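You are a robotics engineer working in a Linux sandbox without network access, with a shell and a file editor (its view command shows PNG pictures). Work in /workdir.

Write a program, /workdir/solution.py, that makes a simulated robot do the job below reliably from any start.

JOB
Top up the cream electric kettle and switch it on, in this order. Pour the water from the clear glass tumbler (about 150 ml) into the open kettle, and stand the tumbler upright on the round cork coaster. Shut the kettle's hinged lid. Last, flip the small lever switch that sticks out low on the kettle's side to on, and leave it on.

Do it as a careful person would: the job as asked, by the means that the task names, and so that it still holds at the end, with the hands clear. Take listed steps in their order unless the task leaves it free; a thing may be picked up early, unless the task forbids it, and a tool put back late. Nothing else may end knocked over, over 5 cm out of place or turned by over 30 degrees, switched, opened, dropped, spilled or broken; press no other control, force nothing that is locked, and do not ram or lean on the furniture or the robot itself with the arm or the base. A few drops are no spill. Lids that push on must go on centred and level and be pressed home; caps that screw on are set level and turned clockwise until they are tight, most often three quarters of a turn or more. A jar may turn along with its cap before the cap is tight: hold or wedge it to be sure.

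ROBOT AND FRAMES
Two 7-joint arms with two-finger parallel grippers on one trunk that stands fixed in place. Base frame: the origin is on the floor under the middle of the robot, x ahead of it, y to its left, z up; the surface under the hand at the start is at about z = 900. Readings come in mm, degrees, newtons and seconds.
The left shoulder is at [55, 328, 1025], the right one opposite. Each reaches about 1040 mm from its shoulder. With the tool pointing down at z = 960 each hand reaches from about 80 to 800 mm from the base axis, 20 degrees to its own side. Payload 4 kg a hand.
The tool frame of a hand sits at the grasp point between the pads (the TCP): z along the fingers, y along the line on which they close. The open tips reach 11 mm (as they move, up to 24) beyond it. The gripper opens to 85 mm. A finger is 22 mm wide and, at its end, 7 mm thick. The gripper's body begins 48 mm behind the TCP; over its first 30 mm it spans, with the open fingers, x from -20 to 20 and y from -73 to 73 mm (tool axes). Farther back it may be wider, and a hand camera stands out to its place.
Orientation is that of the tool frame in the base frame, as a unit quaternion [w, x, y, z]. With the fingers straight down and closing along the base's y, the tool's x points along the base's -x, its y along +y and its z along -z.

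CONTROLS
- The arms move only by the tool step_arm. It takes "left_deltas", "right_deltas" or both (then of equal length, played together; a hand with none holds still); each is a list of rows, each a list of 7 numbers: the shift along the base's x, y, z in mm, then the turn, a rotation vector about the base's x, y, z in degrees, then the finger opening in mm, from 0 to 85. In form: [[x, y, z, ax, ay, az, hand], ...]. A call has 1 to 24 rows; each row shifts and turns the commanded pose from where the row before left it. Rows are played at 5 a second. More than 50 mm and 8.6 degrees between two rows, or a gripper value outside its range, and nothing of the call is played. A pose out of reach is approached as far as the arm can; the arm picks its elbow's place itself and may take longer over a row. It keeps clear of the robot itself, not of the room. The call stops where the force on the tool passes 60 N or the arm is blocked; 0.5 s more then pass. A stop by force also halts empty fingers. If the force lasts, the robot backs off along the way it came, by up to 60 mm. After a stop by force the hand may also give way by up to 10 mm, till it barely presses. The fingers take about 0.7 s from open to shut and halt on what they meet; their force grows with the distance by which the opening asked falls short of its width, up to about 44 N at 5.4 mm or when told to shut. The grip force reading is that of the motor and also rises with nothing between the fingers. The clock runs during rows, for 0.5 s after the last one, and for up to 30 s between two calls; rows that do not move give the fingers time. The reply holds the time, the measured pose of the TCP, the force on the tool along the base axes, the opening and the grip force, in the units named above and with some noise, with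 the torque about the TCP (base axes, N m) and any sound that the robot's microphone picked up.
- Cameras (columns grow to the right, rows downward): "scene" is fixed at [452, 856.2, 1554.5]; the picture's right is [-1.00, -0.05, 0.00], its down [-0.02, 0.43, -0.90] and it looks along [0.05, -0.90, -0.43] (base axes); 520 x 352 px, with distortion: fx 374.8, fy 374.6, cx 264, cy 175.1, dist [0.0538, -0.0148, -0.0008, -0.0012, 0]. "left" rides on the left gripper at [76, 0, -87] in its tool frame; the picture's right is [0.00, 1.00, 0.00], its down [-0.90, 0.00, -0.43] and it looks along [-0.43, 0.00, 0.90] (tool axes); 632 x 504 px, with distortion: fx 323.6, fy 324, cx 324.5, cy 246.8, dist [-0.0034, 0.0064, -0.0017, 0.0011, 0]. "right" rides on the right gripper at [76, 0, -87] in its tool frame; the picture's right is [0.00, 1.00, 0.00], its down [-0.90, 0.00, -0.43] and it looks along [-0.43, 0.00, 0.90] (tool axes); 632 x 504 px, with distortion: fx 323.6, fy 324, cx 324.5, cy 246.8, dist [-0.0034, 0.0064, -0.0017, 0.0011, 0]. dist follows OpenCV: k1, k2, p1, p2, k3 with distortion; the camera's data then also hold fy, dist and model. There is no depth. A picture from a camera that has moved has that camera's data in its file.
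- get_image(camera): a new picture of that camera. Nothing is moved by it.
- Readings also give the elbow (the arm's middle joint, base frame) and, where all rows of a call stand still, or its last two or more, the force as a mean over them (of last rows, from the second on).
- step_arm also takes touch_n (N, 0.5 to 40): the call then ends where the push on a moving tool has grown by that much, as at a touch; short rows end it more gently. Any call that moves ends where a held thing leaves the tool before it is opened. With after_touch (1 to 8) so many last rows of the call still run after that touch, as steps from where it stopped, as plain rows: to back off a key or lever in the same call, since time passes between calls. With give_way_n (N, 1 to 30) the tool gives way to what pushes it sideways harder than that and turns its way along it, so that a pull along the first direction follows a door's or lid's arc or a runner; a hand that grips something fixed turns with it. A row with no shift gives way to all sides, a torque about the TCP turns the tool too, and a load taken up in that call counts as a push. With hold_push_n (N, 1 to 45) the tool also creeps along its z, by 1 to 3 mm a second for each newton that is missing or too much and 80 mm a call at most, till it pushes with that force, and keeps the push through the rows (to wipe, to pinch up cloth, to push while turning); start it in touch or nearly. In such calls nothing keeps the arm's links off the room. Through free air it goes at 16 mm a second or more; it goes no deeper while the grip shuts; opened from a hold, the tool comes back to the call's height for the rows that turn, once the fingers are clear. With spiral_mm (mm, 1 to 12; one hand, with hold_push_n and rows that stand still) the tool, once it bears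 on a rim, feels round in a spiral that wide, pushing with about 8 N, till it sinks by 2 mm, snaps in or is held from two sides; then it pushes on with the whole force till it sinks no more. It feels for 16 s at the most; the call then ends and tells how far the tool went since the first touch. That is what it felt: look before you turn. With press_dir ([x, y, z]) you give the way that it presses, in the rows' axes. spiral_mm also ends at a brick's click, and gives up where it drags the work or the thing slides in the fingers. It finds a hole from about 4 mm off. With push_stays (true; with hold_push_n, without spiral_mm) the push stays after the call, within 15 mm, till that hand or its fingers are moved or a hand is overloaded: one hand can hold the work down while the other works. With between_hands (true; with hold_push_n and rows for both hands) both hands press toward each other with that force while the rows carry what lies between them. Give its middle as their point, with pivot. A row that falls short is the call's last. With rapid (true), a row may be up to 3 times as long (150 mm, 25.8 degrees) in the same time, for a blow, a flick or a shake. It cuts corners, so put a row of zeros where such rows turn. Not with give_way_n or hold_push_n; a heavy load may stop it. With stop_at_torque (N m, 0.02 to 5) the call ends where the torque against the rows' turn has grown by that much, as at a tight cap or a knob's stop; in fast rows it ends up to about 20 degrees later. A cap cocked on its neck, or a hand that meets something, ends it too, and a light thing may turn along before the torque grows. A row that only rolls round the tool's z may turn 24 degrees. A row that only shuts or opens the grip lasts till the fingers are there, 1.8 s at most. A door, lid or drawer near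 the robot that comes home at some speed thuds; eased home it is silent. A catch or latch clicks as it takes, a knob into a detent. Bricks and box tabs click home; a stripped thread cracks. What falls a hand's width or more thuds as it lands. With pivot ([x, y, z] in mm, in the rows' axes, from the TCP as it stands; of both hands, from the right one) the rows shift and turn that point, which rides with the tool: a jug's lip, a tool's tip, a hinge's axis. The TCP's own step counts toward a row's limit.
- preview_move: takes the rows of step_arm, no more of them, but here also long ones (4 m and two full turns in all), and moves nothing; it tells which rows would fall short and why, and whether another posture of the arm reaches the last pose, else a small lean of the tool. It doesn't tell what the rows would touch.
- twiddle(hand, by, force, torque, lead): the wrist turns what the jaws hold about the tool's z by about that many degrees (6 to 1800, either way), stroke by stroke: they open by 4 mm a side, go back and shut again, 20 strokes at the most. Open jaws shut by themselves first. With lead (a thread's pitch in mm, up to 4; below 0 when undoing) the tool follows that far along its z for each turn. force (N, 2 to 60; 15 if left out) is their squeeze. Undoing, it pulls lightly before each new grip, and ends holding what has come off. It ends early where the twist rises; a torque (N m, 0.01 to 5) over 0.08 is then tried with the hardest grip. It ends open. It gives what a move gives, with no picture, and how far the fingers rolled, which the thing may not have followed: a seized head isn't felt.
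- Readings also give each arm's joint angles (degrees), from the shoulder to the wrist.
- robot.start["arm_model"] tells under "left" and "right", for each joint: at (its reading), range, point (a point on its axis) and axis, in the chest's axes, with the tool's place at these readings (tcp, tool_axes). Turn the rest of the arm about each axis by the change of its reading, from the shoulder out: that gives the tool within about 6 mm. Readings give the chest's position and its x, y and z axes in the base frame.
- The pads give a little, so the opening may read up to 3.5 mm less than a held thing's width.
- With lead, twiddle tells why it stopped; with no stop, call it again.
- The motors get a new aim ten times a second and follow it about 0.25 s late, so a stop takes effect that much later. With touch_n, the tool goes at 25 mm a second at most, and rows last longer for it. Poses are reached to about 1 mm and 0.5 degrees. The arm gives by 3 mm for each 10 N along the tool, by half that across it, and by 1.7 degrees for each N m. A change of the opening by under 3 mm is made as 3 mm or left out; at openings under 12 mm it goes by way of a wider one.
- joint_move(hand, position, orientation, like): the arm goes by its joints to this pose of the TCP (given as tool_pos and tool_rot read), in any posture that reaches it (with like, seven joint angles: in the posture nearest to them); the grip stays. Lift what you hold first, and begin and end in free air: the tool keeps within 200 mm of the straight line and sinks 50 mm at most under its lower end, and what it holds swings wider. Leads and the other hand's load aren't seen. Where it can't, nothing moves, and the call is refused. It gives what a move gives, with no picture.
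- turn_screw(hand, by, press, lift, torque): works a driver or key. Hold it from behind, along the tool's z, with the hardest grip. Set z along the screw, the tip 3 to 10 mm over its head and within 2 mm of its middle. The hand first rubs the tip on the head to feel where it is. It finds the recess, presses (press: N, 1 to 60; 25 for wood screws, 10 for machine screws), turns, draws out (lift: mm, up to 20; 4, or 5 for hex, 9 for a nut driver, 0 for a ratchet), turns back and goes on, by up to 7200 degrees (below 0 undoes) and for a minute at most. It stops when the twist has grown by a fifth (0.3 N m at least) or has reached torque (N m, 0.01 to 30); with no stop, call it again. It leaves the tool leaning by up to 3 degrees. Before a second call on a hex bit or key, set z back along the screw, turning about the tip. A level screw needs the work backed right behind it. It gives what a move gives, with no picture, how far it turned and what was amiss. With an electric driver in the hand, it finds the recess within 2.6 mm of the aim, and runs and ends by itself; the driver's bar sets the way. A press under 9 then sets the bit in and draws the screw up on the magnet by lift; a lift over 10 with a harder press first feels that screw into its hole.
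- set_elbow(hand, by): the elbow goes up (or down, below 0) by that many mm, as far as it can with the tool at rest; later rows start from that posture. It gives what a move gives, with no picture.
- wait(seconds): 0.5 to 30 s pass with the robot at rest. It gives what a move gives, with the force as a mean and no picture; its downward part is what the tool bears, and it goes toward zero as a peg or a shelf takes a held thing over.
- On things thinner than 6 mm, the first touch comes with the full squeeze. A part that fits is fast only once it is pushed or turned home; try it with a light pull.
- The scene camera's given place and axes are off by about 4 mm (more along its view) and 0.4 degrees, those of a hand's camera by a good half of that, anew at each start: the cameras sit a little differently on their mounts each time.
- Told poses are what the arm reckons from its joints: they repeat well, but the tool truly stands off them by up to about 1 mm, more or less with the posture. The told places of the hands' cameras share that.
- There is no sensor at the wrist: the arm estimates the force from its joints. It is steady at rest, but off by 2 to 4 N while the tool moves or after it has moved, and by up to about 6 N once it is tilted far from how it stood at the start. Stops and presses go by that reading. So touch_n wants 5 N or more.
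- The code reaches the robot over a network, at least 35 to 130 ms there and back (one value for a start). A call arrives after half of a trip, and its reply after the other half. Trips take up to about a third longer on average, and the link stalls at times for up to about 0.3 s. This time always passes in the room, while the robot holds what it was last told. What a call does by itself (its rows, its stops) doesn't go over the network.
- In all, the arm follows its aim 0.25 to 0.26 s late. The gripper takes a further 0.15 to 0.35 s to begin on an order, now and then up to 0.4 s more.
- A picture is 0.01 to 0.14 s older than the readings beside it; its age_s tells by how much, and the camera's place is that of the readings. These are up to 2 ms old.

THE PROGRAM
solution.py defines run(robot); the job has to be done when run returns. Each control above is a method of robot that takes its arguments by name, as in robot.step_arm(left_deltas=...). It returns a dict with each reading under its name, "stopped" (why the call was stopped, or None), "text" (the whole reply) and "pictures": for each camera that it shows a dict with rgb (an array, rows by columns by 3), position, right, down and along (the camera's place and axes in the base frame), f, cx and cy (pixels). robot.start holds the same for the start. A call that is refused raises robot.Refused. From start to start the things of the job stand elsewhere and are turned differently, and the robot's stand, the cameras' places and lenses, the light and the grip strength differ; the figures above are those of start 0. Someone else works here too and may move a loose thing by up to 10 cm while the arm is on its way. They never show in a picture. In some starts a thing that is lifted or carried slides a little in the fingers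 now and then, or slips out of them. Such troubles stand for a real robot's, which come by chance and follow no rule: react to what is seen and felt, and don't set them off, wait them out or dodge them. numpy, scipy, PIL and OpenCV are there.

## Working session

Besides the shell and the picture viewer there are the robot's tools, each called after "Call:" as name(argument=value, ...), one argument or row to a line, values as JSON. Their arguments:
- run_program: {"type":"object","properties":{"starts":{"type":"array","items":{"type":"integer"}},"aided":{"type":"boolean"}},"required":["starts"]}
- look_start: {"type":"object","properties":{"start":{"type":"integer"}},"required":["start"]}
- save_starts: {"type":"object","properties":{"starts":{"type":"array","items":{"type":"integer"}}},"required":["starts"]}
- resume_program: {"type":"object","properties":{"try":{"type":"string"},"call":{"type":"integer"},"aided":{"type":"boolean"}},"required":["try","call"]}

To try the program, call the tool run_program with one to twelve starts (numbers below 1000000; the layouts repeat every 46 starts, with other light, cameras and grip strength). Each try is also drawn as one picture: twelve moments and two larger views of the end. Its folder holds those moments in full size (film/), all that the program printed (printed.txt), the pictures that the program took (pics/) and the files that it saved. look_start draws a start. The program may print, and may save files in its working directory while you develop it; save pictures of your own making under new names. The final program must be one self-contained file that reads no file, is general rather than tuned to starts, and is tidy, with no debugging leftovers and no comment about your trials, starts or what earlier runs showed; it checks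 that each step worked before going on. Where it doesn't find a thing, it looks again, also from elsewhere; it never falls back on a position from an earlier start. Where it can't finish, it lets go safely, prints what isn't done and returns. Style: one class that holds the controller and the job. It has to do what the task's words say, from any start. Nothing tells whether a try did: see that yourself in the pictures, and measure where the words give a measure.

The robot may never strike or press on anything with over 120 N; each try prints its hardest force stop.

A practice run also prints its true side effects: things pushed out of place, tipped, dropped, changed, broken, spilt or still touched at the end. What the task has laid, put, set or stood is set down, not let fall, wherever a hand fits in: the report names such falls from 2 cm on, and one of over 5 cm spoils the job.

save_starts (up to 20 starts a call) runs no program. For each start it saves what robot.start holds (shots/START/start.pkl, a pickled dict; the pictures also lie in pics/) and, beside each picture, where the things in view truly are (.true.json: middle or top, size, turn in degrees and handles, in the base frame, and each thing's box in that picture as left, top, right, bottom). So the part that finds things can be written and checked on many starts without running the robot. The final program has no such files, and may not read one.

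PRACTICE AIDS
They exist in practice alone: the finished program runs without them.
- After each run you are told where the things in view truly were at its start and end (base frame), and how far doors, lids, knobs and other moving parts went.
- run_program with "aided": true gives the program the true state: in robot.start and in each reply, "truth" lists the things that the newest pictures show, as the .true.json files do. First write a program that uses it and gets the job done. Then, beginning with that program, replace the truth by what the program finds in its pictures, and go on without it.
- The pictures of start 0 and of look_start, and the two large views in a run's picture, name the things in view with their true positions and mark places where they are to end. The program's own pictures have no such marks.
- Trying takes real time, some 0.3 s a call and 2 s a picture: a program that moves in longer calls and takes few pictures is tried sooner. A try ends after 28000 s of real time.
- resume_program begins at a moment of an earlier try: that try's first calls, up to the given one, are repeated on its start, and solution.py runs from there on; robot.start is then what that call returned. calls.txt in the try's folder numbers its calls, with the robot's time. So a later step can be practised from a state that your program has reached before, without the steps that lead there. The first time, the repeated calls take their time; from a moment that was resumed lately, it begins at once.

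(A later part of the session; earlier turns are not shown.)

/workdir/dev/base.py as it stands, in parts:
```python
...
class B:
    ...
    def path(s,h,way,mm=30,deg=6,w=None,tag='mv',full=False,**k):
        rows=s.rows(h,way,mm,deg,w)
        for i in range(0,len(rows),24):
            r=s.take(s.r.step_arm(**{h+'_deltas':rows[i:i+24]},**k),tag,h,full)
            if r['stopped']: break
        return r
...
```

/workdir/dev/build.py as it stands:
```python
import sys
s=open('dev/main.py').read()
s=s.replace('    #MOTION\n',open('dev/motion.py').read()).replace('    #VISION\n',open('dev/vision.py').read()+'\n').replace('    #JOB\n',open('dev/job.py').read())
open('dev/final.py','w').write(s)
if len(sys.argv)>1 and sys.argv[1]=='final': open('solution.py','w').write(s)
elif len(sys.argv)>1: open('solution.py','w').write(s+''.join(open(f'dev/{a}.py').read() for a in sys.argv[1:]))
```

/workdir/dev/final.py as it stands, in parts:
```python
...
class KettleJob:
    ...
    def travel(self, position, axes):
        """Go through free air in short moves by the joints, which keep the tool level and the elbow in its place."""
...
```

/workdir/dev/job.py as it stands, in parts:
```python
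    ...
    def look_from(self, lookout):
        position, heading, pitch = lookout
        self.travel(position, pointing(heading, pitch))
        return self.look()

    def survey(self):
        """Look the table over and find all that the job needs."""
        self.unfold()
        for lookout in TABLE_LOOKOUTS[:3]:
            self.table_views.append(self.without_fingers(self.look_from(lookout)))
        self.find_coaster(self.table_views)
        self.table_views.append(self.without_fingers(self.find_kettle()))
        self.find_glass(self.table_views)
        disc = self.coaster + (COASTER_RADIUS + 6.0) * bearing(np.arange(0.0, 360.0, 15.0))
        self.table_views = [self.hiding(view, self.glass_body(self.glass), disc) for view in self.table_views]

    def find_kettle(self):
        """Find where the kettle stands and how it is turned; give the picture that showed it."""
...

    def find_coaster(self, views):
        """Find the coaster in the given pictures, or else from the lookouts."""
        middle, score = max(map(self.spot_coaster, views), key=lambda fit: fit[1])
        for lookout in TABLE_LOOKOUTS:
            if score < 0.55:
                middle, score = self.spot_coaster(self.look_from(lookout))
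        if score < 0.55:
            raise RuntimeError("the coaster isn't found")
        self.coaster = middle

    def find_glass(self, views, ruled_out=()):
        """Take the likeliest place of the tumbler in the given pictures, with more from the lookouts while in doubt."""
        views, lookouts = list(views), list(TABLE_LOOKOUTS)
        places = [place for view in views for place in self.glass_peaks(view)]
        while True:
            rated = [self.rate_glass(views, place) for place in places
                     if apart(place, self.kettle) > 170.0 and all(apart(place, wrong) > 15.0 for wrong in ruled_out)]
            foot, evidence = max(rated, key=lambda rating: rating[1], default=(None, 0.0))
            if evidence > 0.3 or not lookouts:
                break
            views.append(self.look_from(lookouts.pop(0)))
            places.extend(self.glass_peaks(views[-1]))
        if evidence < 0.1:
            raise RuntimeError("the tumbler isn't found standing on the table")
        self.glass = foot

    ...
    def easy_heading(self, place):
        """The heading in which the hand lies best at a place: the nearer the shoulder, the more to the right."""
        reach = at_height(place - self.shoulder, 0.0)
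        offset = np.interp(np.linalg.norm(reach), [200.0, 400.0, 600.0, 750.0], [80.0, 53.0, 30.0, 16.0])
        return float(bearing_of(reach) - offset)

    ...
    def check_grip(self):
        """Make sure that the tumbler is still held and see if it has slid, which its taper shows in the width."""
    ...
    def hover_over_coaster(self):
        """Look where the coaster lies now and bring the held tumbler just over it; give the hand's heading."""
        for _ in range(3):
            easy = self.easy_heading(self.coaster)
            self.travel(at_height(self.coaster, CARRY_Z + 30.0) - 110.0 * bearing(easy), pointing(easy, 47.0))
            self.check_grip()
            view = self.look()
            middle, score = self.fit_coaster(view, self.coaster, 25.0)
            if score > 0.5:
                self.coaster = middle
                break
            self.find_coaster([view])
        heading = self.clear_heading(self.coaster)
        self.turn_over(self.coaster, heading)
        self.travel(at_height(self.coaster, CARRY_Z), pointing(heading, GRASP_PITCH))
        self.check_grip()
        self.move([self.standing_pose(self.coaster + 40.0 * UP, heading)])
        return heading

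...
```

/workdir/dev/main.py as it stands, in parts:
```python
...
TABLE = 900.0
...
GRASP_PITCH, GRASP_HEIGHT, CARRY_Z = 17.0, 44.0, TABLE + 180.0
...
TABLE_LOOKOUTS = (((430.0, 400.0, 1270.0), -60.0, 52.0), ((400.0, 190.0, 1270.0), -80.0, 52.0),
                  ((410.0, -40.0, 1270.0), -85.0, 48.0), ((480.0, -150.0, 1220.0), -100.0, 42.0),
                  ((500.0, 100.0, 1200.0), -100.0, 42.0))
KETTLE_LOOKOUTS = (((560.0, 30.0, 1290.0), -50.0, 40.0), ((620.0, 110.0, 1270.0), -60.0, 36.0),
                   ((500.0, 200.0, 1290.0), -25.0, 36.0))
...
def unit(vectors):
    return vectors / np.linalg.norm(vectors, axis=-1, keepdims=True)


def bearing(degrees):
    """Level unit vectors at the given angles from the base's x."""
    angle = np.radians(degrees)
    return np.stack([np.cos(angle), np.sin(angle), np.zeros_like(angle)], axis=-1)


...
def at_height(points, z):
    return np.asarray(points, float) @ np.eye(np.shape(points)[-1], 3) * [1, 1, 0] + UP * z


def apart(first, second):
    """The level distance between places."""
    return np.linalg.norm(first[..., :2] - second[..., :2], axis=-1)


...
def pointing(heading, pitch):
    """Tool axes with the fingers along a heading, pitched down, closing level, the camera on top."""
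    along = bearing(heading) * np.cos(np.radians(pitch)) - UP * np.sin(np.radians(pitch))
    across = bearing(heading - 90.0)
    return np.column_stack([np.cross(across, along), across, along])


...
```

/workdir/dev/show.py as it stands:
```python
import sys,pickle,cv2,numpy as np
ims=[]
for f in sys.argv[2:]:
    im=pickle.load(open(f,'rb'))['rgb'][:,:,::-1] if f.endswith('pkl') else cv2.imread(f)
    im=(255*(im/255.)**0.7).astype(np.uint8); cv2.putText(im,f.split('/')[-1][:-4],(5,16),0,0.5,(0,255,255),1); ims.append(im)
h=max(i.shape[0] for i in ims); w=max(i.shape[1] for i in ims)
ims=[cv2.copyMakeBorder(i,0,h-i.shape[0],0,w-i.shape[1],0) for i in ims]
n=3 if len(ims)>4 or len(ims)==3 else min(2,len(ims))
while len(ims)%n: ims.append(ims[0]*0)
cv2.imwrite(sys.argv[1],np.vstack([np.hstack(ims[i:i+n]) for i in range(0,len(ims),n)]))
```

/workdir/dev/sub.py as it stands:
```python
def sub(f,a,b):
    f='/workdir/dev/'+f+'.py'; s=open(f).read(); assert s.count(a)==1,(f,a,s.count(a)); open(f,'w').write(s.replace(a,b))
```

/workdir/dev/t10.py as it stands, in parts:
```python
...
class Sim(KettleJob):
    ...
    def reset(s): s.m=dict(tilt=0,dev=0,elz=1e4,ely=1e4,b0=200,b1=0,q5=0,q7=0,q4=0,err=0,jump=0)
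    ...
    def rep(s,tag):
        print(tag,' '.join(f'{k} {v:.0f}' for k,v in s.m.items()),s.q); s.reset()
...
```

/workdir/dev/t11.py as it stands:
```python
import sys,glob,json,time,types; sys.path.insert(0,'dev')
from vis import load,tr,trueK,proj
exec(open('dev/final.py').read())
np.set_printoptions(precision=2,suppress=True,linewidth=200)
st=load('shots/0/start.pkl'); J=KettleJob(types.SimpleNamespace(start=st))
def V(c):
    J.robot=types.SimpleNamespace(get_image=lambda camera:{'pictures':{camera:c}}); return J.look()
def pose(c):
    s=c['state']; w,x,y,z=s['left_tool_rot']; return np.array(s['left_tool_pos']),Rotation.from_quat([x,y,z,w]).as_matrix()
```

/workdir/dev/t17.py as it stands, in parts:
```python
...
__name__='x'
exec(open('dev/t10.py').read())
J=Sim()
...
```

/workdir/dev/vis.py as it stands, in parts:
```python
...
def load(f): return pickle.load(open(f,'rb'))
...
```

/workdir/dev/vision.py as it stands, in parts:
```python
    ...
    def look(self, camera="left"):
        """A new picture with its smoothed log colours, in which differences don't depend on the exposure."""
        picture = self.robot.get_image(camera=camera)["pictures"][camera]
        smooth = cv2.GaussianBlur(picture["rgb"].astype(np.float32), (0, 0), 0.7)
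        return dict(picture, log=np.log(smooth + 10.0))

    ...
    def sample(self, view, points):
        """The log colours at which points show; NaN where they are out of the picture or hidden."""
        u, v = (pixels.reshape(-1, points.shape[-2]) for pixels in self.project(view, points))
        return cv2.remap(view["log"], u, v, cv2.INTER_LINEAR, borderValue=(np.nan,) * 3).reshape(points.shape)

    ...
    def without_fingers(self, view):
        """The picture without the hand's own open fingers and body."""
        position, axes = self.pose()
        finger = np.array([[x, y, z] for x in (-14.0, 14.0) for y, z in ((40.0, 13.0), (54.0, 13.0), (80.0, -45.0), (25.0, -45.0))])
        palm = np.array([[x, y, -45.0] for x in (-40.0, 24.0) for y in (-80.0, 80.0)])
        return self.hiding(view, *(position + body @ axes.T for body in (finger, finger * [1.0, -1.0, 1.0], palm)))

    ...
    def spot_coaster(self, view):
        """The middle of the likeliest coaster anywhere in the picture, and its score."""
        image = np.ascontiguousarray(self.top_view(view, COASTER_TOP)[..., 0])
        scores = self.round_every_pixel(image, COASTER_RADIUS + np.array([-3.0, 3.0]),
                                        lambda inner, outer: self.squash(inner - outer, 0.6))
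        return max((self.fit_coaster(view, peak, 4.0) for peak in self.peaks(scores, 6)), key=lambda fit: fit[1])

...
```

Call:
run_program(
  starts=[3,4,7,17,19,22],
  aided=true,
)

```text
start 3: the program ran to its end; ended at 204 s after 98 calls; force stops 0; side effects: none; picture: runs/013_start3/film.png
truly, at the start (base frame, mm): tumbler middle [305.0, -217.0, 946.0], turned -121.0 degrees; electric kettle middle [746.0, -140.0, 1014.0], turned -140.0 degrees; coaster top [297.0, 58.0, 906.0], turned -123.0 degrees; kettle lid middle [729.0, -155.0, 1172.0], turned to 82.0 degrees (shut 0.0, open 82.0); kettle switch middle [665.0, -82.0, 938.0], turned to 0.0 degrees (shut 0.0, open 14.0); sponge middle [570.0, 335.0, 916.0]; teacup middle [575.0, 200.0, 931.0], turned -70.0 degrees; blue cloth middle [614.0, -339.0, 901.0], its own corners [[509.0, -255.0, 902.0], [526.0, -442.0, 902.0], [714.0, -416.0, 901.0], [693.0, -232.0, 902.0]], 95% lying open; coaster middle [297.0, 58.0, 903.0], turned -123.0 degrees; teacup middle [570.0, 70.0, 931.0], turned -120.0 degrees; creased tissue middle [667.0, 496.0, 902.0], its own corners [[617.0, 549.0, 903.0], [626.0, 437.0, 900.0], [718.0, 443.0, 902.0], [711.0, 554.0, 902.0]], 100% lying open; dip dish middle [705.0, 220.0, 915.0], turned -90.0 degrees; teaspoon middle [720.0, 330.0, 907.0], turned -20.0 degrees
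truly, at the end (base frame, mm): tumbler middle [296.0, 58.0, 952.0], turned -134.0 degrees; electric kettle middle [746.0, -140.0, 1014.0], turned -140.0 degrees; coaster top [297.0, 58.0, 906.0], turned -123.0 degrees; kettle lid middle [768.0, -123.0, 1115.0], turned to -0.0 degrees (shut 0.0, open 82.0); kettle switch middle [667.0, -82.0, 928.0], turned to 14.0 degrees (shut 0.0, open 14.0); teacup middle [570.0, 70.0, 931.0], turned -120.0 degrees; teacup middle [575.0, 200.0, 931.0], turned -70.0 degrees; dip dish middle [705.0, 220.0, 915.0], turned -90.0 degrees
truly, parts that move: kettle lid turns from 0 (shut) to 82 (open) degrees: 82 at the start, -0 to 82 on the way, -0 at the end; kettle switch turns from 0 (shut) to 14 (open) degrees: 0 at the start, 0 to 14 on the way, 14 at the end; kitchen scale tare button slides from 0 (shut) to 2 (open) mm: -0 at the start, -0 to -0 on the way, -0 at the end

start 4: the program ran to its end; ended at 204 s after 91 calls; force stops 0; side effects: none; picture: runs/013_start4/film.png
truly, at the start (base frame, mm): tumbler middle [420.0, -119.0, 946.0], turned 10.0 degrees; electric kettle middle [746.0, -140.0, 1014.0], turned -140.0 degrees; coaster top [290.0, 315.0, 906.0], turned -164.0 degrees; kettle lid middle [729.0, -155.0, 1172.0], turned to 82.0 degrees (shut 0.0, open 82.0); kettle switch middle [665.0, -82.0, 938.0], turned to 0.0 degrees (shut 0.0, open 14.0); coaster middle [290.0, 315.0, 903.0], turned -164.0 degrees; sponge middle [570.0, 335.0, 916.0]; teacup middle [575.0, 200.0, 931.0], turned -70.0 degrees; blue cloth middle [614.0, -339.0, 901.0], its own corners [[509.0, -255.0, 902.0], [526.0, -442.0, 902.0], [714.0, -416.0, 901.0], [693.0, -232.0, 902.0]], 95% lying open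; teacup middle [570.0, 70.0, 931.0], turned -120.0 degrees; creased tissue middle [667.0, 496.0, 902.0], its own corners [[617.0, 549.0, 903.0], [626.0, 437.0, 900.0], [718.0, 443.0, 902.0], [711.0, 554.0, 902.0]], 100% lying open; dip dish middle [705.0, 220.0, 915.0], turned -90.0 degrees; teaspoon middle [720.0, 330.0, 907.0], turned -20.0 degrees
truly, at the end (base frame, mm): tumbler middle [422.0, -119.0, 946.0], turned 12.0 degrees; electric kettle middle [746.0, -140.0, 1014.0], turned -140.0 degrees; coaster top [290.0, 315.0, 906.0], turned -164.0 degrees; kettle lid middle [730.0, -155.0, 1172.0], turned to 81.9 degrees (shut 0.0, open 82.0); kettle switch middle [665.0, -82.0, 938.0], turned to 0.0 degrees (shut 0.0, open 14.0); teacup middle [570.0, 70.0, 931.0], turned -120.0 degrees; teacup middle [575.0, 200.0, 931.0], turned -70.0 degrees; dip dish middle [705.0, 220.0, 915.0], turned -90.0 degrees
truly, parts that move: kettle lid turns from 0 (shut) to 82 (open) degrees: 82 at the start, 81.9 to 82 on the way, 81.9 at the end; kettle switch turns from 0 (shut) to 14 (open) degrees: 0 at the start, 0 to 0 on the way, 0 at the end; kitchen scale tare button slides from 0 (shut) to 2 (open) mm: -0 at the start, -0 to -0 on the way, -0 at the end

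start 7: the program ran to its end; ended at 228 s after 111 calls; force stops 0; side effects: none; picture: runs/013_start7/film.png
truly, at the start (base frame, mm): tumbler middle [289.0, 99.0, 946.0], turned -95.0 degrees; electric kettle middle [746.0, -140.0, 1014.0], turned -140.0 degrees; coaster top [326.0, -76.0, 906.0], turned -118.0 degrees; kettle lid middle [729.0, -155.0, 1172.0], turned to 82.0 degrees (shut 0.0, open 82.0); kettle switch middle [665.0, -82.0, 938.0], turned to 0.0 degrees (shut 0.0, open 14.0); blue cloth middle [614.0, -339.0, 901.0], its own corners [[509.0, -255.0, 902.0], [526.0, -442.0, 902.0], [714.0, -416.0, 901.0], [693.0, -232.0, 902.0]], 95% lying open; sponge middle [570.0, 335.0, 916.0]; teacup middle [575.0, 200.0, 931.0], turned -70.0 degrees; kitchen scale tare button middle [774.0, -420.0, 919.0], slid to -0.0 (shut 0.0, open 2.0); teacup middle [570.0, 70.0, 931.0], turned -120.0 degrees; coaster middle [326.0, -76.0, 903.0], turned -118.0 degrees; creased tissue middle [667.0, 496.0, 902.0], its own corners [[617.0, 549.0, 903.0], [626.0, 437.0, 900.0], [718.0, 443.0, 902.0], [711.0, 554.0, 902.0]], 100% lying open; kettle base middle [770.0, -120.0, 911.0], turned -140.0 degrees; dip dish middle [705.0, 220.0, 915.0], turned -90.0 degrees; kitchen scale middle [860.0, -365.0, 909.0], turned -90.0 degrees; teaspoon middle [720.0, 330.0, 907.0], turned -20.0 degrees
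truly, at the end (base frame, mm): tumbler middle [323.0, -80.0, 952.0], turned -93.0 degrees; electric kettle middle [746.0, -140.0, 1014.0], turned -140.0 degrees; coaster top [326.0, -76.0, 906.0], turned -118.0 degrees; kettle lid middle [768.0, -123.0, 1115.0], turned to -0.0 degrees (shut 0.0, open 82.0); kettle switch middle [667.0, -82.0, 928.0], turned to 14.0 degrees (shut 0.0, open 14.0); teacup middle [570.0, 70.0, 931.0], turned -120.0 degrees; teacup middle [575.0, 200.0, 931.0], turned -70.0 degrees; dip dish middle [705.0, 220.0, 915.0], turned -90.0 degrees
truly, parts that move: kettle lid turns from 0 (shut) to 82 (open) degrees: 82 at the start, -0 to 82 on the way, -0 at the end; kettle switch turns from 0 (shut) to 14 (open) degrees: 0 at the start, 0 to 14 on the way, 14 at the end; kitchen scale tare button slides from 0 (shut) to 2 (open) mm: -0 at the start, -0 to -0 on the way, -0 at the end

start 17: the program ran to its end; ended at 210 s after 105 calls; force stops 0; side effects: none; picture: runs/013_start17/film.png
truly, at the start (base frame, mm): tumbler middle [513.0, -76.0, 946.0], turned 76.0 degrees; electric kettle middle [746.0, -140.0, 1014.0], turned -140.0 degrees; coaster top [308.0, 227.0, 906.0], turned -75.0 degrees; kettle lid middle [729.0, -155.0, 1172.0], turned to 82.0 degrees (shut 0.0, open 82.0); kettle switch middle [665.0, -82.0, 938.0], turned to 0.0 degrees (shut 0.0, open 14.0); blue cloth middle [614.0, -339.0, 901.0], its own corners [[509.0, -255.0, 902.0], [526.0, -442.0, 902.0], [714.0, -416.0, 901.0], [693.0, -232.0, 902.0]], 95% lying open; coaster middle [308.0, 227.0, 903.0], turned -75.0 degrees; sponge middle [570.0, 335.0, 916.0]; teacup middle [575.0, 200.0, 931.0], turned -70.0 degrees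; kitchen scale tare button middle [774.0, -420.0, 919.0], slid to -0.0 (shut 0.0, open 2.0); teacup middle [570.0, 70.0, 931.0], turned -120.0 degrees; creased tissue middle [667.0, 496.0, 902.0], its own corners [[617.0, 549.0, 903.0], [626.0, 437.0, 900.0], [718.0, 443.0, 902.0], [711.0, 554.0, 902.0]], 100% lying open; kettle base middle [770.0, -120.0, 911.0], turned -140.0 degrees; dip dish middle [705.0, 220.0, 915.0], turned -90.0 degrees; kitchen scale middle [860.0, -365.0, 909.0], turned -90.0 degrees; teaspoon middle [720.0, 330.0, 907.0], turned -20.0 degrees
truly, at the end (base frame, mm): tumbler middle [306.0, 226.0, 952.0], turned 46.0 degrees; electric kettle middle [746.0, -140.0, 1014.0], turned -140.0 degrees; coaster top [308.0, 227.0, 906.0], turned -75.0 degrees; kettle lid middle [768.0, -123.0, 1115.0], turned to -0.0 degrees (shut 0.0, open 82.0); kettle switch middle [667.0, -82.0, 928.0], turned to 14.0 degrees (shut 0.0, open 14.0); teacup middle [570.0, 70.0, 931.0], turned -120.0 degrees; teacup middle [575.0, 200.0, 931.0], turned -70.0 degrees; dip dish middle [705.0, 220.0, 915.0], turned -90.0 degrees
truly, parts that move: kettle lid turns from 0 (shut) to 82 (open) degrees: 82 at the start, -0 to 82 on the way, -0 at the end; kettle switch turns from 0 (shut) to 14 (open) degrees: 0 at the start, 0 to 14 on the way, 14 at the end; kitchen scale tare button slides from 0 (shut) to 2 (open) mm: -0 at the start, -0 to -0 on the way, -0 at the end

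start 19: the program ran to its end; ended at 229 s after 119 calls; force stops 0; side effects: none; picture: runs/013_start19/film.png
truly, at the start (base frame, mm): tumbler middle [414.0, 1.0, 946.0], turned -113.0 degrees; electric kettle middle [746.0, -140.0, 1014.0], turned -140.0 degrees; coaster top [363.0, 300.0, 906.0], turned -90.0 degrees; kettle lid middle [729.0, -155.0, 1172.0], turned to 82.0 degrees (shut 0.0, open 82.0); kettle switch middle [665.0, -82.0, 938.0], turned to 0.0 degrees (shut 0.0, open 14.0); coaster middle [363.0, 300.0, 903.0], turned -90.0 degrees; sponge middle [570.0, 335.0, 916.0]; teacup middle [575.0, 200.0, 931.0], turned -70.0 degrees; blue cloth middle [614.0, -339.0, 901.0], its own corners [[509.0, -255.0, 902.0], [526.0, -442.0, 902.0], [714.0, -416.0, 901.0], [693.0, -232.0, 902.0]], 95% lying open; teacup middle [570.0, 70.0, 931.0], turned -120.0 degrees; creased tissue middle [667.0, 496.0, 902.0], its own corners [[617.0, 549.0, 903.0], [626.0, 437.0, 900.0], [718.0, 443.0, 902.0], [711.0, 554.0, 902.0]], 100% lying open; dip dish middle [705.0, 220.0, 915.0], turned -90.0 degrees; teaspoon middle [720.0, 330.0, 907.0], turned -20.0 degrees
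truly, at the end (base frame, mm): tumbler middle [362.0, 302.0, 952.0], turned -96.0 degrees; electric kettle middle [746.0, -140.0, 1014.0], turned -140.0 degrees; coaster top [363.0, 300.0, 906.0], turned -90.0 degrees; kettle lid middle [768.0, -123.0, 1115.0], turned to -0.0 degrees (shut 0.0, open 82.0); kettle switch middle [667.0, -82.0, 928.0], turned to 14.0 degrees (shut 0.0, open 14.0); teacup middle [570.0, 70.0, 931.0], turned -120.0 degrees; teacup middle [575.0, 200.0, 931.0], turned -70.0 degrees; dip dish middle [705.0, 220.0, 915.0], turned -90.0 degrees
truly, parts that move: kettle lid turns from 0 (shut) to 82 (open) degrees: 82 at the start, -0 to 82 on the way, -0 at the end; kettle switch turns from 0 (shut) to 14 (open) degrees: 0 at the start, 0 to 14 on the way, 14 at the end; kitchen scale tare button slides from 0 (shut) to 2 (open) mm: -0 at the start, -0 to -0 on the way, -0 at the end

start 22: the program ran to its end; ended at 210 s after 104 calls; force stops 0; side effects: none; picture: runs/013_start22/film.png
truly, at the start (base frame, mm): tumbler middle [369.0, -197.0, 946.0], turned 26.0 degrees; electric kettle middle [746.0, -190.0, 1014.0], turned -140.0 degrees; coaster top [313.0, 169.0, 906.0], turned 168.0 degrees; kettle lid middle [729.0, -205.0, 1172.0], turned to 82.0 degrees (shut 0.0, open 82.0); kettle switch middle [665.0, -132.0, 938.0], turned to 0.0 degrees (shut 0.0, open 14.0); coaster middle [313.0, 169.0, 903.0], turned 168.0 degrees; sponge middle [570.0, 285.0, 916.0]; teacup middle [575.0, 150.0, 931.0], turned -70.0 degrees; blue cloth middle [614.0, -389.0, 901.0], its own corners [[509.0, -305.0, 902.0], [526.0, -492.0, 902.0], [714.0, -466.0, 901.0], [693.0, -282.0, 902.0]], 95% lying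 open; creased tissue middle [667.0, 446.0, 902.0], its own corners [[617.0, 499.0, 903.0], [626.0, 387.0, 900.0], [718.0, 393.0, 902.0], [711.0, 504.0, 902.0]], 100% lying open; teacup middle [570.0, 20.0, 931.0], turned -120.0 degrees; dip dish middle [705.0, 170.0, 915.0], turned -90.0 degrees; teaspoon middle [720.0, 280.0, 907.0], turned -20.0 degrees
truly, at the end (base frame, mm): tumbler middle [314.0, 161.0, 952.0], turned 20.0 degrees; electric kettle middle [746.0, -190.0, 1014.0], turned -140.0 degrees; coaster top [313.0, 169.0, 906.0], turned 168.0 degrees; kettle lid middle [768.0, -173.0, 1115.0], turned to -0.0 degrees (shut 0.0, open 82.0); kettle switch middle [667.0, -132.0, 928.0], turned to 14.0 degrees (shut 0.0, open 14.0); teacup middle [570.0, 20.0, 931.0], turned -120.0 degrees; teacup middle [575.0, 150.0, 931.0], turned -70.0 degrees; dip dish middle [705.0, 170.0, 915.0], turned -90.0 degrees
truly, parts that move: kettle lid turns from 0 (shut) to 82 (open) degrees: 82 at the start, -0 to 82 on the way, -0 at the end; kettle switch turns from 0 (shut) to 14 (open) degrees: 0 at the start, 0 to 14 on the way, 14 at the end; kitchen scale tare button slides from 0 (shut) to 2 (open) mm: -0 at the start, -0 to -0 on the way, -0 at the end
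```

```bash
cd /workdir; sed -i "s/re.search('REFUSED|/re.search('FAULT|cork_shows False|REFUSED|/" dev/rep.py; python3 dev/rep.py 013
```

```text
== runs/013_start3 done 4 ['cpu 43']
       FAULT after survey
       FAULT after pour
  rate [-1 -2] 0.45 [-0 1] 0.42 | glass [57 55] 0.14 [1 3] 0.83 [1 2] 0.85 [1 2] 0.85 [0 3] 0.92 [1 1] 0.68
  coaster [-0 0] 0.86 [-0 0] 0.83 [ -7 -342] 0.17 [-0 -1] 0.77 | [-3 123] 0.10 [-0 0] 0.87 [1 1] 0.93 | head -91 -> -91 -97 -> -97 -108 -> -108
  kettle [1 3] 0.4 0.75 0.58 [4 -1] 112.5 0.71 0.37 | held min 0.54 grips [48 -2 0 0] [43 5 -1 -0] | bend 22.0 109.0 q5 151.0 q7 151.0 elbow 1284 lamp ['True']
== runs/013_start4 done 1 ['cpu 55']
       FAULT after survey
       FAULT after pour
    Stopped, as the coaster isn't found. Not done: stand the tumbler on the coaster; shut the lid; switch the kettle on
  rate [1 -2] 0.47 [3 -2] 0.18 [3 -2] 0.27 [1 -1] 0.55 | glass [-43 -94] 0.06 [2 0] 0.82 [2 -0] 0.83 [1 -0] 0.84 [2 -1] 0.82
  coaster [3 -1] 0.53 [3 -3] 0.61 [469 -450] 0.00 [5 -3] 0.52 [309 -281] 0.00 [2 -3] 0.42 [ 2 -209] 0.33 [ 62 -362] 0.22 [322 -296] 0.19 | [48 -48] 0.02 | head -85 -> -85 -83 -> -83 -83 -> -83
  kettle [4 -1] 0.2 0.70 0.50 [2 -3] 113.3 0.78 0.37 | held min 0.78 grips [48 0 0 0] | bend 23.0 109.0 q5 147.0 q7 140.0 elbow 1281 lamp []
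== runs/013_start7 done 4 ['cpu 44']
       FAULT late glass
       FAULT late coaster
          cork_shows False
  rate [0 3] 0.44 [0 2] 0.44 [-1 2] 0.35 | glass [-1 0] 0.71 [41 58] 0.22 [-1 1] 0.72 [-1 4] 0.69 [-0 -1] 0.76 [-2 4] 0.69 [-1 2] 0.77
  coaster [-0 -1] 0.83 [-0 -1] 0.87 [-1 -1] 0.61 [1 -1] 0.84 | [-1 -0] 0.86 [36 -12] 0.10 [-1 -0] 0.85 [-1 1] 0.94 | head -107 -> -107 -107 -> -107 -90 -> -90 -99 -> -99
  kettle [0 1] 0.6 0.79 0.61 [3 4] 112.6 0.71 0.36 | held min 0.61 grips [48 -3 0 0] | bend 22.0 108.0 q5 151.0 q7 152.0 elbow 1281 lamp ['True']
== runs/013_start17 done 4 ['cpu 43']
       FAULT after survey
       FAULT late coaster
          cork_shows False
  rate [-3 1] 1.15 [-3 2] 1.13 [-3 1] 1.13 [-2 -0] 0.48 | glass [-87 9] 0.15 [-1 -0] 0.92 [-2 -0] 0.86 [-2 0] 0.84 [-2 0] 0.81 [-1 1] 0.86
  coaster [-2 -0] 0.89 [-2 1] 0.58 [444 -357] 0.00 [-3 2] 0.56 | [-2 0] 0.76 [-16 -39] 0.20 [-2 0] 0.77 [-2 -1] 0.92 | head -86 -> -86 -71 -> -63 -99 -> -99 -93 -> -93
  kettle [-2 0] 0.8 0.82 0.69 [3 0] 112.8 0.79 0.38 | held min 0.79 grips [48 1 0 0] | bend 22.0 108.0 q5 151.0 q7 152.0 elbow 1284 lamp ['True']
== runs/013_start19 done 4 ['cpu 42']
       FAULT drop
       !!MOVED tumbler [414.   1. 960.]->[413.   2. 946.] tilt 0
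       FAULT late coaster
          cork_shows False
  rate [-2 1] 1.19 [-1 0] 0.58 | glass [-1 1] 0.97 [-1 1] 0.94 [-1 2] 0.93 [-1 1] 0.95 [-1 1] 0.96 [-0 1] 0.93 [-1 2] 0.93 [-0 1] 0.95 [-1 0] 0.94
  coaster [-2 -2] 0.52 [-0 0] 0.95 [392 -432] 0.00 [-1 -1] 0.87 | [-0 -1] 0.90 [3 30] 0.17 [-1 -0] 0.90 [-0 0] 0.93 | head -86 -> -86 -86 -> -86 -63 -> -63 -71 -> -71
  kettle [-1 -1] 0.8 0.82 0.71 [2 3] 112.2 0.76 0.38 | held min 0.38 grips [37 4 -0 0] [32 5 -1 -0] [38 4 -0 0] [41 6 -0 3] | bend 20.0 108.0 q5 152.0 q7 152.0 elbow 1291 lamp ['True']
== runs/013_start22 done 4 ['cpu 44']
       FAULT late glass
       FAULT after pour
  rate [-1 -2] 0.92 [1 3] 0.58 | glass [1 4] 0.93 [1 3] 0.95 [5 54] 0.23 [1 4] 0.93 [1 4] 0.95 [1 4] 0.96 [1 4] 0.92 [2 1] 0.83
  coaster [-0 -1] 0.87 [-2 0] 0.31 [-25 -471] 0.18 [2 -3] 0.59 | [5 -3] 0.48 [2 -3] 0.83 [2 1] 0.89 | head -89 -> -89 -89 -> -89 -100 -> -100
  kettle [0 0] 0.4 0.77 0.64 [-2 -3] 124.4 0.73 0.17 | held min 0.77 grips [48 -0 0 0] | bend 18.0 108.0 q5 156.0 q7 159.0 elbow 1268 lamp ['True']
```

```bash
cd /workdir; ls runs/013_start4/*.pkl | xargs -n1 basename | tr '\n' ' '; d=runs/013_start4; f=($(ls $d/*find_coaster*.pkl)); python3 dev/show.py dev/m1.png $d/*4_survey*.pkl $d/*7_survey*.pkl $d/*hover*.pkl ${f[0]} ${f[1]} ${f[3]}; python3 -c "
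import cv2; im=cv2.imread('dev/m1.png'); cv2.imwrite('dev/m1.png',cv2.resize(im,None,fx=.75,fy=.75,interpolation=cv2.INTER_AREA))"
```

```text
004_survey_left.pkl 007_survey_left.pkl 010_survey_left.pkl 013_find_kettle_left.pkl 014_find_kettle_right.pkl 018_close_in_left.pkl 019_pick_up_left.pkl 024_find_glass_left.pkl 027_find_glass_left.pkl 030_close_in_left.pkl 032_close_in_left.pkl 034_close_in_left.pkl 036_close_in_left.pkl 038_take_hold_left.pkl 043_check_grip_left.pkl 046_check_grip_left.pkl 047_kettle_has_moved_right.pkl 049_kettle_has_moved_right.pkl 050_check_grip_left.pkl 052_check_grip_left.pkl 054_check_grip_left.pkl 057_check_grip_left.pkl 066_check_grip_left.pkl 067_hover_over_coaster_left.pkl 070_find_coaster_left.pkl 073_find_coaster_left.pkl 076_find_coaster_left.pkl 078_find_coaster_left.pkl 081_find_coaster_left.pkl 084_check_grip_left.pkl 
```

View /workdir/dev/m1.png

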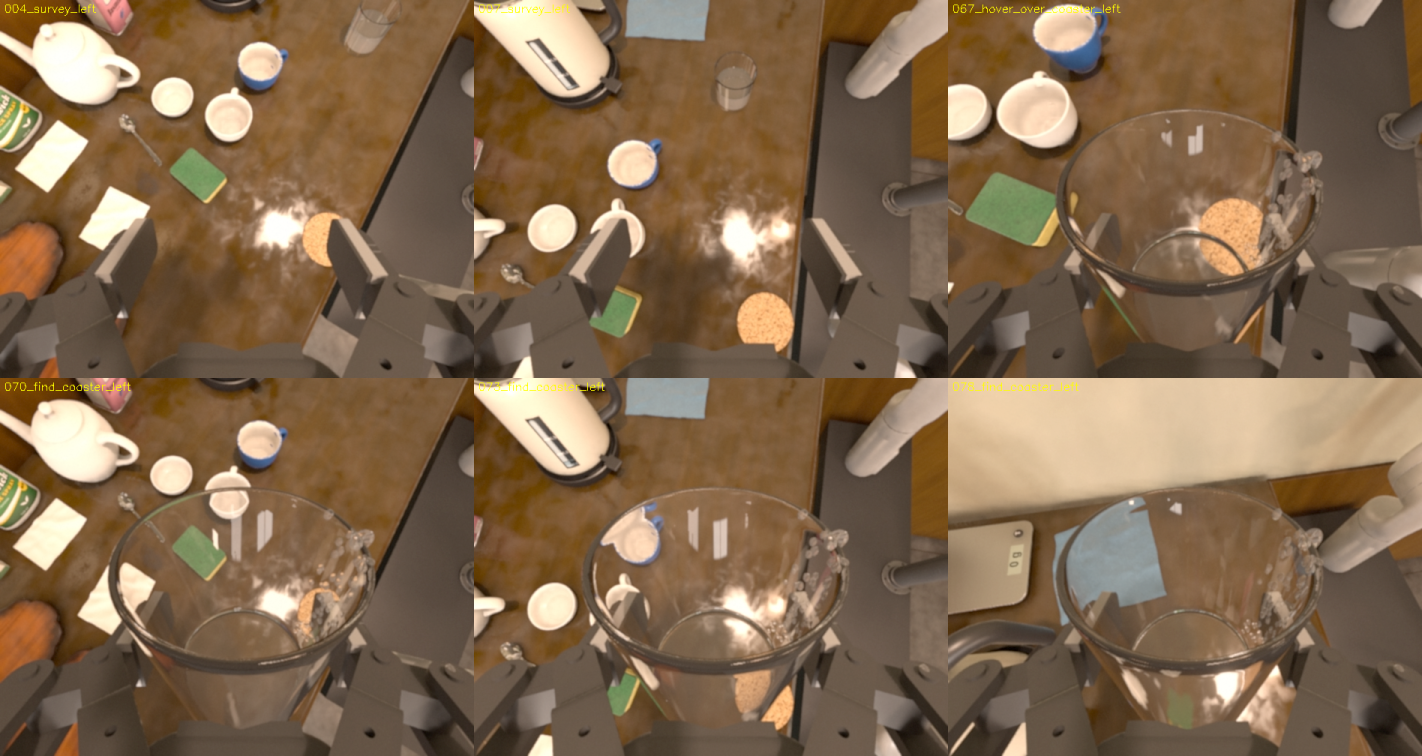

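```bash
cd /workdir; cat > dev/t21.py <<'E'
exec(open('dev/t11.py').read())
import pickle
c=pickle.load(open('runs/013_start4/004_survey_left.pkl','rb'))
def fake(lo):
    p,h,pi=lo; R=pointing(h,pi); p=np.array(p)
    v=V(c); v.update(position=p+R@[76,0,-87],right=R@[0,1,0],down=R@unit(np.array([-.9,0,-.43])),along=R@unit(np.array([-.43,0,.9])))
    x,y,z,w=Rotation.from_matrix(R).as_quat(); J.readings.update(left_tool_pos=p,left_tool_rot=[w,x,y,z])
    return J.without_fingers(v)
def cover(los,z,r):
    vs=[fake(l) for l in los]
    print('     y:',' '.join(f'{y:4d}' for y in range(500,-501,-50)))
    for x in range(650,199,-50):
        print(f'x {x:4d}:',' '.join(f'{max(np.isfinite(J.sample(v,(np.array([x,y,z])+r*bearing(np.arange(0,360,10.)))[None])[...,0]).mean() for v in vs)*100:4.0f}' for y in range(500,-501,-50)))
if __name__=='__main__':
    cover(TABLE_LOOKOUTS[:3],906,50)
    cover(TABLE_LOOKOUTS[:3]+(((380.,520.,1270.),-75.,62.),),906,50)
E
python3 dev/t21.py; cp start0/pics/000_scene.png dev/m1.png
```

```text
     y:  500  450  400  350  300  250  200  150  100   50    0  -50 -100 -150 -200 -250 -300 -350 -400 -450 -500
x  650:   39   61   97  100  100  100  100  100  100  100  100  100  100  100  100  100  100  100  100  100  100
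x  600:   11   61   86  100  100  100  100  100  100  100  100  100  100  100  100  100  100  100  100  100  100
x  550:   47   64  100  100  100  100  100  100  100  100  100  100  100  100  100  100  100  100  100  100  100
x  500:   72  100  100  100  100  100  100  100  100  100  100  100  100  100  100  100  100  100  100  100  100
x  450:   69  100  100  100  100  100  100  100  100  100  100  100  100  100  100  100  100  100  100  100  100
x  400:   53   92  100  100  100  100  100  100  100  100  100  100  100  100  100  100  100  100  100  100  100
x  350:   36   64  100  100   81   89  100  100  100  100  100  100  100  100  100  100  100  100  100  100  100
x  300:   14   47   50   56   53   69   92  100  100  100  100  100  100  100  100  100  100  100  100  100  100
x  250:    0   17   28   22   19   47   81  100  100  100  100  100  100  100  100  100  100  100  100  100  100
x  200:    0    0    0    0    0   44   78  100  100  100  100  100  100  100  100  100  100  100  100  100  100
     y:  500  450  400  350  300  250  200  150  100   50    0  -50 -100 -150 -200 -250 -300 -350 -400 -450 -500
x  650:  100  100  100  100  100  100  100  100  100  100  100  100  100  100  100  100  100  100  100  100  100
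x  600:  100  100  100  100  100  100  100  100  100  100  100  100  100  100  100  100  100  100  100  100  100
x  550:  100  100  100  100  100  100  100  100  100  100  100  100  100  100  100  100  100  100  100  100  100
x  500:  100  100  100  100  100  100  100  100  100  100  100  100  100  100  100  100  100  100  100  100  100
x  450:  100  100  100  100  100  100  100  100  100  100  100  100  100  100  100  100  100  100  100  100  100
x  400:  100  100  100  100  100  100  100  100  100  100  100  100  100  100  100  100  100  100  100  100  100
x  350:  100  100  100  100  100  100  100  100  100  100  100  100  100  100  100  100  100  100  100  100  100
x  300:  100  100  100  100  100  100  100  100  100  100  100  100  100  100  100  100  100  100  100  100  100
x  250:   78   94  100  100  100  100  100  100  100  100  100  100  100  100  100  100  100  100  100  100  100
x  200:   58   75  100  100  100  100  100  100  100  100  100  100  100  100  100  100  100  100  100  100  100
```

View /workdir/runs/013_start4/film.png

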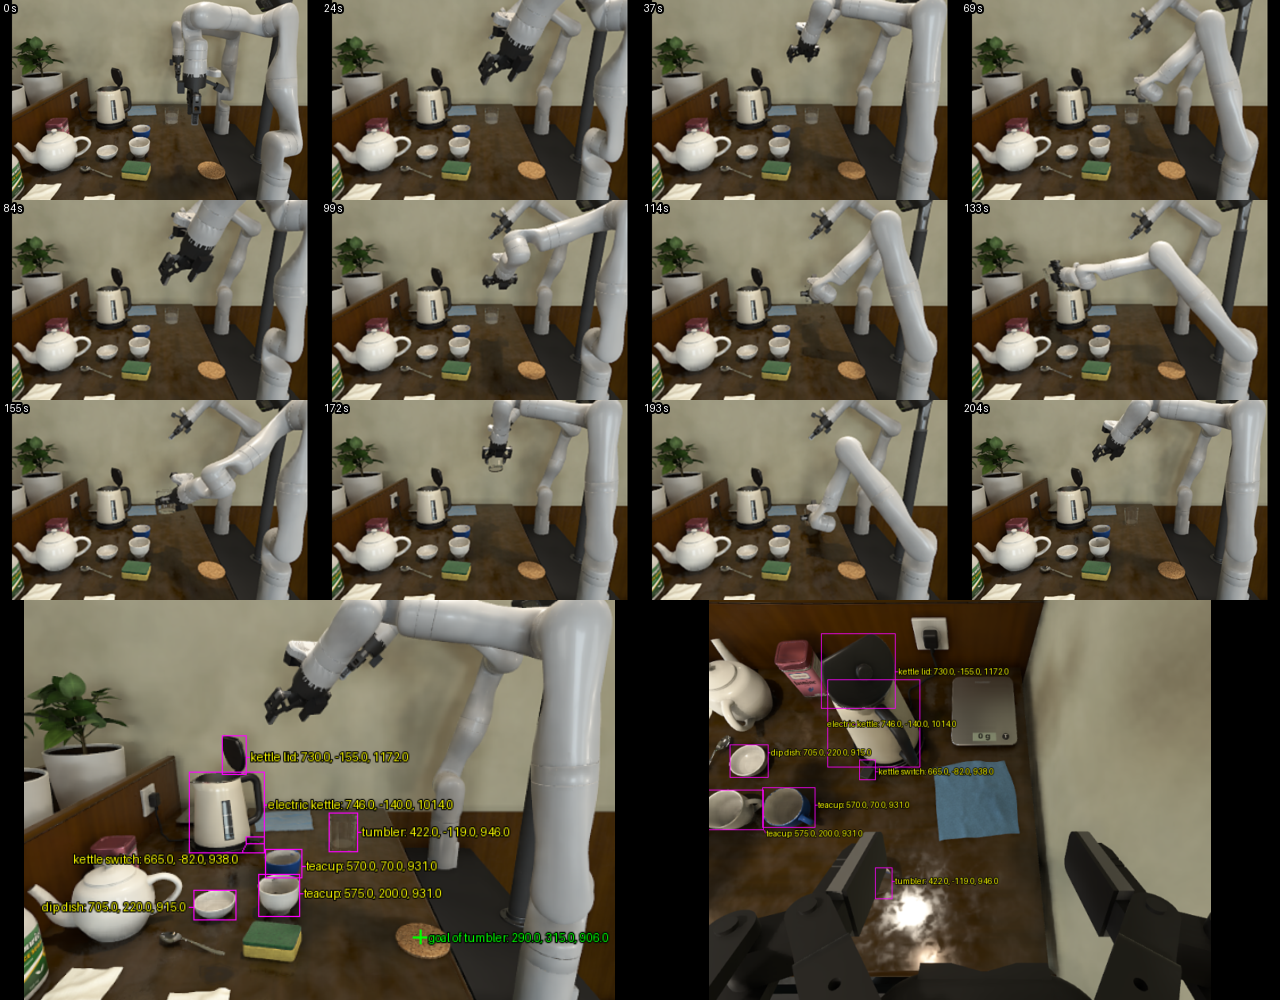

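```bash
cd /workdir; python3 - <<'E'
import sys; sys.path.insert(0,'dev')
from sub import sub
sub('main','''((410.0, -40.0, 1270.0), -85.0, 48.0), ((480.0, -150.0, 1220.0), -100.0, 42.0),
                  ((500.0, 100.0, 1200.0), -100.0, 42.0))''','''((410.0, -40.0, 1270.0), -85.0, 48.0), ((480.0, -150.0, 1220.0), -100.0, 42.0),
                  ((500.0, 100.0, 1200.0), -100.0, 42.0), ((340.0, 480.0, 1230.0), -75.0, 58.0))''')
sub('job','''        self.find_coaster(self.table_views)
        self.table_views.append(self.without_fingers(self.find_kettle()))
''','''        self.table_views.append(self.without_fingers(self.find_kettle()))
        self.find_coaster(self.table_views)
''')
s=open('dev/job.py').read()
a=s.index('    def find_coaster(self, views):'); b=s.index('    def find_glass(self')
s=s[:a]+'''    def lookout_over(self, place, height=300.0):
        """A place to look from, with the hand so high over the table, that shows a point through the tumbler's mouth."""
        heading = self.easy_heading(place)
        return at_height(place, TABLE + height) - 0.5 * height * bearing(heading), heading, 47.0

    def find_coaster(self, views):
        """Find the coaster in the given pictures, or else round its last place, or else from the lookouts."""
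        nearby = [] if self.coaster is None else self.coaster + 70.0 * bearing(np.arange(45.0, 360.0, 90.0))
        lookouts = [*map(self.lookout_over, nearby), *TABLE_LOOKOUTS[::-1]]
        middle, score = max(map(self.spot_coaster, views), key=lambda fit: fit[1])
        while True:
            if 0.3 < score < 0.55 and apart(middle, self.kettle) > 250.0:
                middle, score = self.spot_coaster(self.look_from(self.lookout_over(middle)))
            if score >= 0.55:
                break
            if not lookouts:
                raise RuntimeError("the coaster isn't found")
            middle, score = self.spot_coaster(self.look_from(lookouts.pop(0)))
        self.coaster = middle

'''+s[b:]
open('dev/job.py','w').write(s)
sub('job','''            easy = self.easy_heading(self.coaster)
            self.travel(at_height(self.coaster, CARRY_Z + 30.0) - 110.0 * bearing(easy), pointing(easy, 47.0))
            self.check_grip()
            view = self.look()
''','''            view = self.look_from(self.lookout_over(self.coaster, 215.0))
            self.check_grip()
''')
E
python3 dev/build.py; cat > dev/t22.py <<'E'
import sys; sys.path.insert(0,'dev')
__name__='x'
exec(open('dev/t10.py').read())
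J=Sim()
for p,h,pi in TABLE_LOOKOUTS[:3]+KETTLE_LOOKOUTS[:1]: J.travel(p,pointing(h,pi))
J.reset()
for p,h,pi in TABLE_LOOKOUTS[::-1]+TABLE_LOOKOUTS: J.travel(p,pointing(h,pi)); J.rep(p)
for c in [(220,330),(220,420),(200,200),(220,50),(230,-150),(250,-350),(500,400),(560,-400),(650,300)]:
  for H in (300,215):
    p,h,pi=J.lookout_over(np.array([*c,906.]),H); J.travel(p,pointing(h,pi)); J.rep(f'{c} {H} h{h:.0f}')
E
python3 dev/t22.py; python3 - <<'E'
__name__='x'
exec(open('dev/t21.py').read())
cover(TABLE_LOOKOUTS,906,50)
E
```

```text
(340.0, 480.0, 1230.0) tilt 2 dev 24 elz 1430 ely 340 b0 73 b1 113 q5 161 q7 121 q4 82 err 13 jump 64 [ -87.   16.  -50.   68.  161. -113.  -74.]
(500.0, 100.0, 1200.0) tilt 1 dev 9 elz 1411 ely 377 b0 100 b1 109 q5 147 q7 80 q4 77 err 0 jump 41 [   9.   23.   14.   68.  128. -100.  -80.]
(480.0, -150.0, 1220.0) tilt 0 dev 5 elz 1386 ely 316 b0 85 b1 91 q5 126 q7 105 q4 64 err 0 jump 15 [  36.   30.   15.   53.  126.  -85. -105.]
(410.0, -40.0, 1270.0) tilt 0 dev 7 elz 1441 ely 317 b0 80 b1 80 q5 141 q7 119 q4 71 err 0 jump 22 [  38.    8.   15.   71.  141.  -80. -119.]
(400.0, 190.0, 1270.0) tilt 0 dev 5 elz 1445 ely 338 b0 88 b1 99 q5 142 q7 110 q4 77 err 0 jump 18 [  6.   0.  15.  77. 141. -99. -99.]
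(430.0, 400.0, 1270.0) tilt 0 dev 4 elz 1442 ely 347 b0 104 b1 108 q5 140 q7 92 q4 75 err 0 jump 19 [ -29.    7.   14.   69.  139. -108.  -88.]
(430.0, 400.0, 1270.0) tilt 0 dev 0 elz 1442 ely 377 b0 108 b1 108 q5 139 q7 88 q4 69 err 0 jump 0 [ -29.    7.   14.   69.  139. -108.  -88.]
(400.0, 190.0, 1270.0) tilt 0 dev 4 elz 1445 ely 341 b0 99 b1 104 q5 141 q7 99 q4 77 err 0 jump 19 [  6.   0.  15.  77. 141. -99. -99.]
(410.0, -40.0, 1270.0) tilt 0 dev 5 elz 1441 ely 317 b0 80 b1 88 q5 142 q7 119 q4 77 err 0 jump 18 [  38.    8.   15.   71.  141.  -80. -119.]
(480.0, -150.0, 1220.0) tilt 0 dev 7 elz 1386 ely 316 b0 85 b1 85 q5 126 q7 105 q4 53 err 0 jump 22 [  36.   30.   15.   53.  126.  -85. -105.]
(500.0, 100.0, 1200.0) tilt 0 dev 5 elz 1407 ely 345 b0 91 b1 100 q5 128 q7 92 q4 68 err 0 jump 15 [   9.   23.   14.   68.  128. -100.  -80.]
(340.0, 480.0, 1230.0) tilt 1 dev 15 elz 1430 ely 377 b0 104 b1 113 q5 161 q7 76 q4 77 err 13 jump 43 [ -87.   16.  -50.   68.  161. -113.  -74.]
(220, 330) 300 h-79 tilt 20 dev 72 elz 1387 ely 468 b0 109 b1 115 q5 171 q7 72 q4 93 err 27 jump 125 [  44.  -31.   82.   87.  171. -115.  -72.]
(220, 330) 215 h-79 tilt 15 dev 47 elz 1444 ely 368 b0 109 b1 109 q5 160 q7 29 q4 105 err 0 jump 118 [ -74.    4.   -2.  105.  160. -109.  -29.]
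(220, 420) 300 h-51 tilt 21 dev 67 elz 1384 ely 375 b0 109 b1 114 q5 171 q7 75 q4 98 err 28 jump 141 [  21.  -32.   83.   86.  171. -113.  -75.]
(220, 420) 215 h-51 tilt 13 dev 50 elz 1443 ely 377 b0 109 b1 109 q5 157 q7 30 q4 103 err 0 jump 105 [ -84.    6.   14.  103.  157. -109.  -30.]
(200, 200) 300 h-121 tilt 20 dev 64 elz 1384 ely 363 b0 109 b1 116 q5 170 q7 76 q4 101 err 35 jump 179 [  92.  -32.   83.   86.  170. -112.  -76.]
(200, 200) 215 h-121 tilt 13 dev 49 elz 1444 ely 357 b0 108 b1 108 q5 156 q7 32 q4 104 err 0 jump 104 [ -12.    5.   14.  104.  156. -108.  -32.]
(220, 50) 300 h-123 tilt 1 dev 16 elz 1442 ely 376 b0 109 b1 109 q5 146 q7 63 q4 87 err 0 jump 46 [ -31.    7.  -32.   87.  146. -109.  -63.]
(220, 50) 215 h-123 tilt 1 dev 6 elz 1444 ely 340 b0 96 b1 96 q5 143 q7 53 q4 105 err 0 jump 47 [ 16.   4.  15. 105. 143. -96. -53.]
(230, -150) 300 h-110 tilt 1 dev 4 elz 1445 ely 334 b0 84 b1 91 q5 138 q7 91 q4 100 err 0 jump 19 [ 40.   1.  15.  92. 137. -84. -91.]
(230, -150) 215 h-110 tilt 0 dev 4 elz 1444 ely 320 b0 69 b1 69 q5 133 q7 84 q4 104 err 0 jump 15 [ 46.   5.  15. 104. 133. -69. -84.]
(250, -350) 300 h-94 tilt 1 dev 5 elz 1439 ely 281 b0 57 b1 61 q5 145 q7 129 q4 95 err 0 jump 23 [  68.   10.   15.   83.  145.  -57. -129.]
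(250, -350) 215 h-94 tilt 0 dev 3 elz 1428 ely 243 b0 45 b1 45 q5 138 q7 121 q4 90 err 0 jump 12 [  71.   16.   15.   90.  138.  -45. -121.]
(500, 400) 300 h-38 tilt 1 dev 13 elz 1419 ely 296 b0 42 b1 95 q5 150 q7 126 q4 116 err 0 jump 38 [-48.   2.  15.  91. 137. -95. -80.]
(500, 400) 215 h-38 tilt 0 dev 4 elz 1444 ely 362 b0 79 b1 79 q5 135 q7 74 q4 105 err 0 jump 16 [-41.   4.  15. 105. 135. -79. -74.]
(560, -400) 300 h-71 tilt 1 dev 10 elz 1372 ely 259 b0 49 b1 68 q5 149 q7 146 q4 111 err 0 jump 32 [  51.   34.   15.   46.  149.  -63. -146.]
(560, -400) 215 h-71 tilt 0 dev 2 elz 1346 ely 254 b0 53 b1 53 q5 146 q7 142 q4 52 err 0 jump 10 [  53.   40.   15.   52.  146.  -53. -142.]
(650, 300) 300 h-33 tilt 0 dev 8 elz 1409 ely 271 b0 45 b1 70 q5 146 q7 137 q4 97 err 0 jump 25 [ -16.    2.   15.   91.  139.  -70. -107.]
(650, 300) 215 h-33 tilt 0 dev 4 elz 1442 ely 365 b0 56 b1 56 q5 133 q7 99 q4 101 err 0 jump 14 [-11.   7.  15. 101. 133. -56. -99.]
     y:  500  450  400  350  300  250  200  150  100   50    0  -50 -100 -150 -200 -250 -300 -350 -400 -450 -500
x  650:  100  100  100  100  100  100  100  100  100  100  100  100  100  100  100  100  100  100  100  100  100
x  600:  100  100  100  100  100  100  100  100  100  100  100  100  100  100  100  100  100  100  100  100  100
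x  550:   69  100  100  100  100  100  100  100  100  100  100  100  100  100  100  100  100  100  100  100  100
x  500:   72  100  100  100  100  100  100  100  100  100  100  100  100  100  100  100  100  100  100  100  100
x  450:   81  100  100  100  100  100  100  100  100  100  100  100  100  100  100  100  100  100  100  100  100
x  400:  100  100  100  100  100  100  100  100  100  100  100  100  100  100  100  100  100  100  100  100  100
x  350:  100  100  100  100  100  100  100  100  100  100  100  100  100  100  100  100  100  100  100  100  100
x  300:  100  100  100  100  100  100  100  100  100  100  100  100  100  100  100  100  100  100  100  100  100
x  250:  100   92  100  100  100  100  100  100  100  100  100  100  100  100  100  100  100  100  100  100  100
x  200:   53   61   75  100  100  100  100  100  100  100  100  100  100  100  100  100  100  100  100  100  100
```

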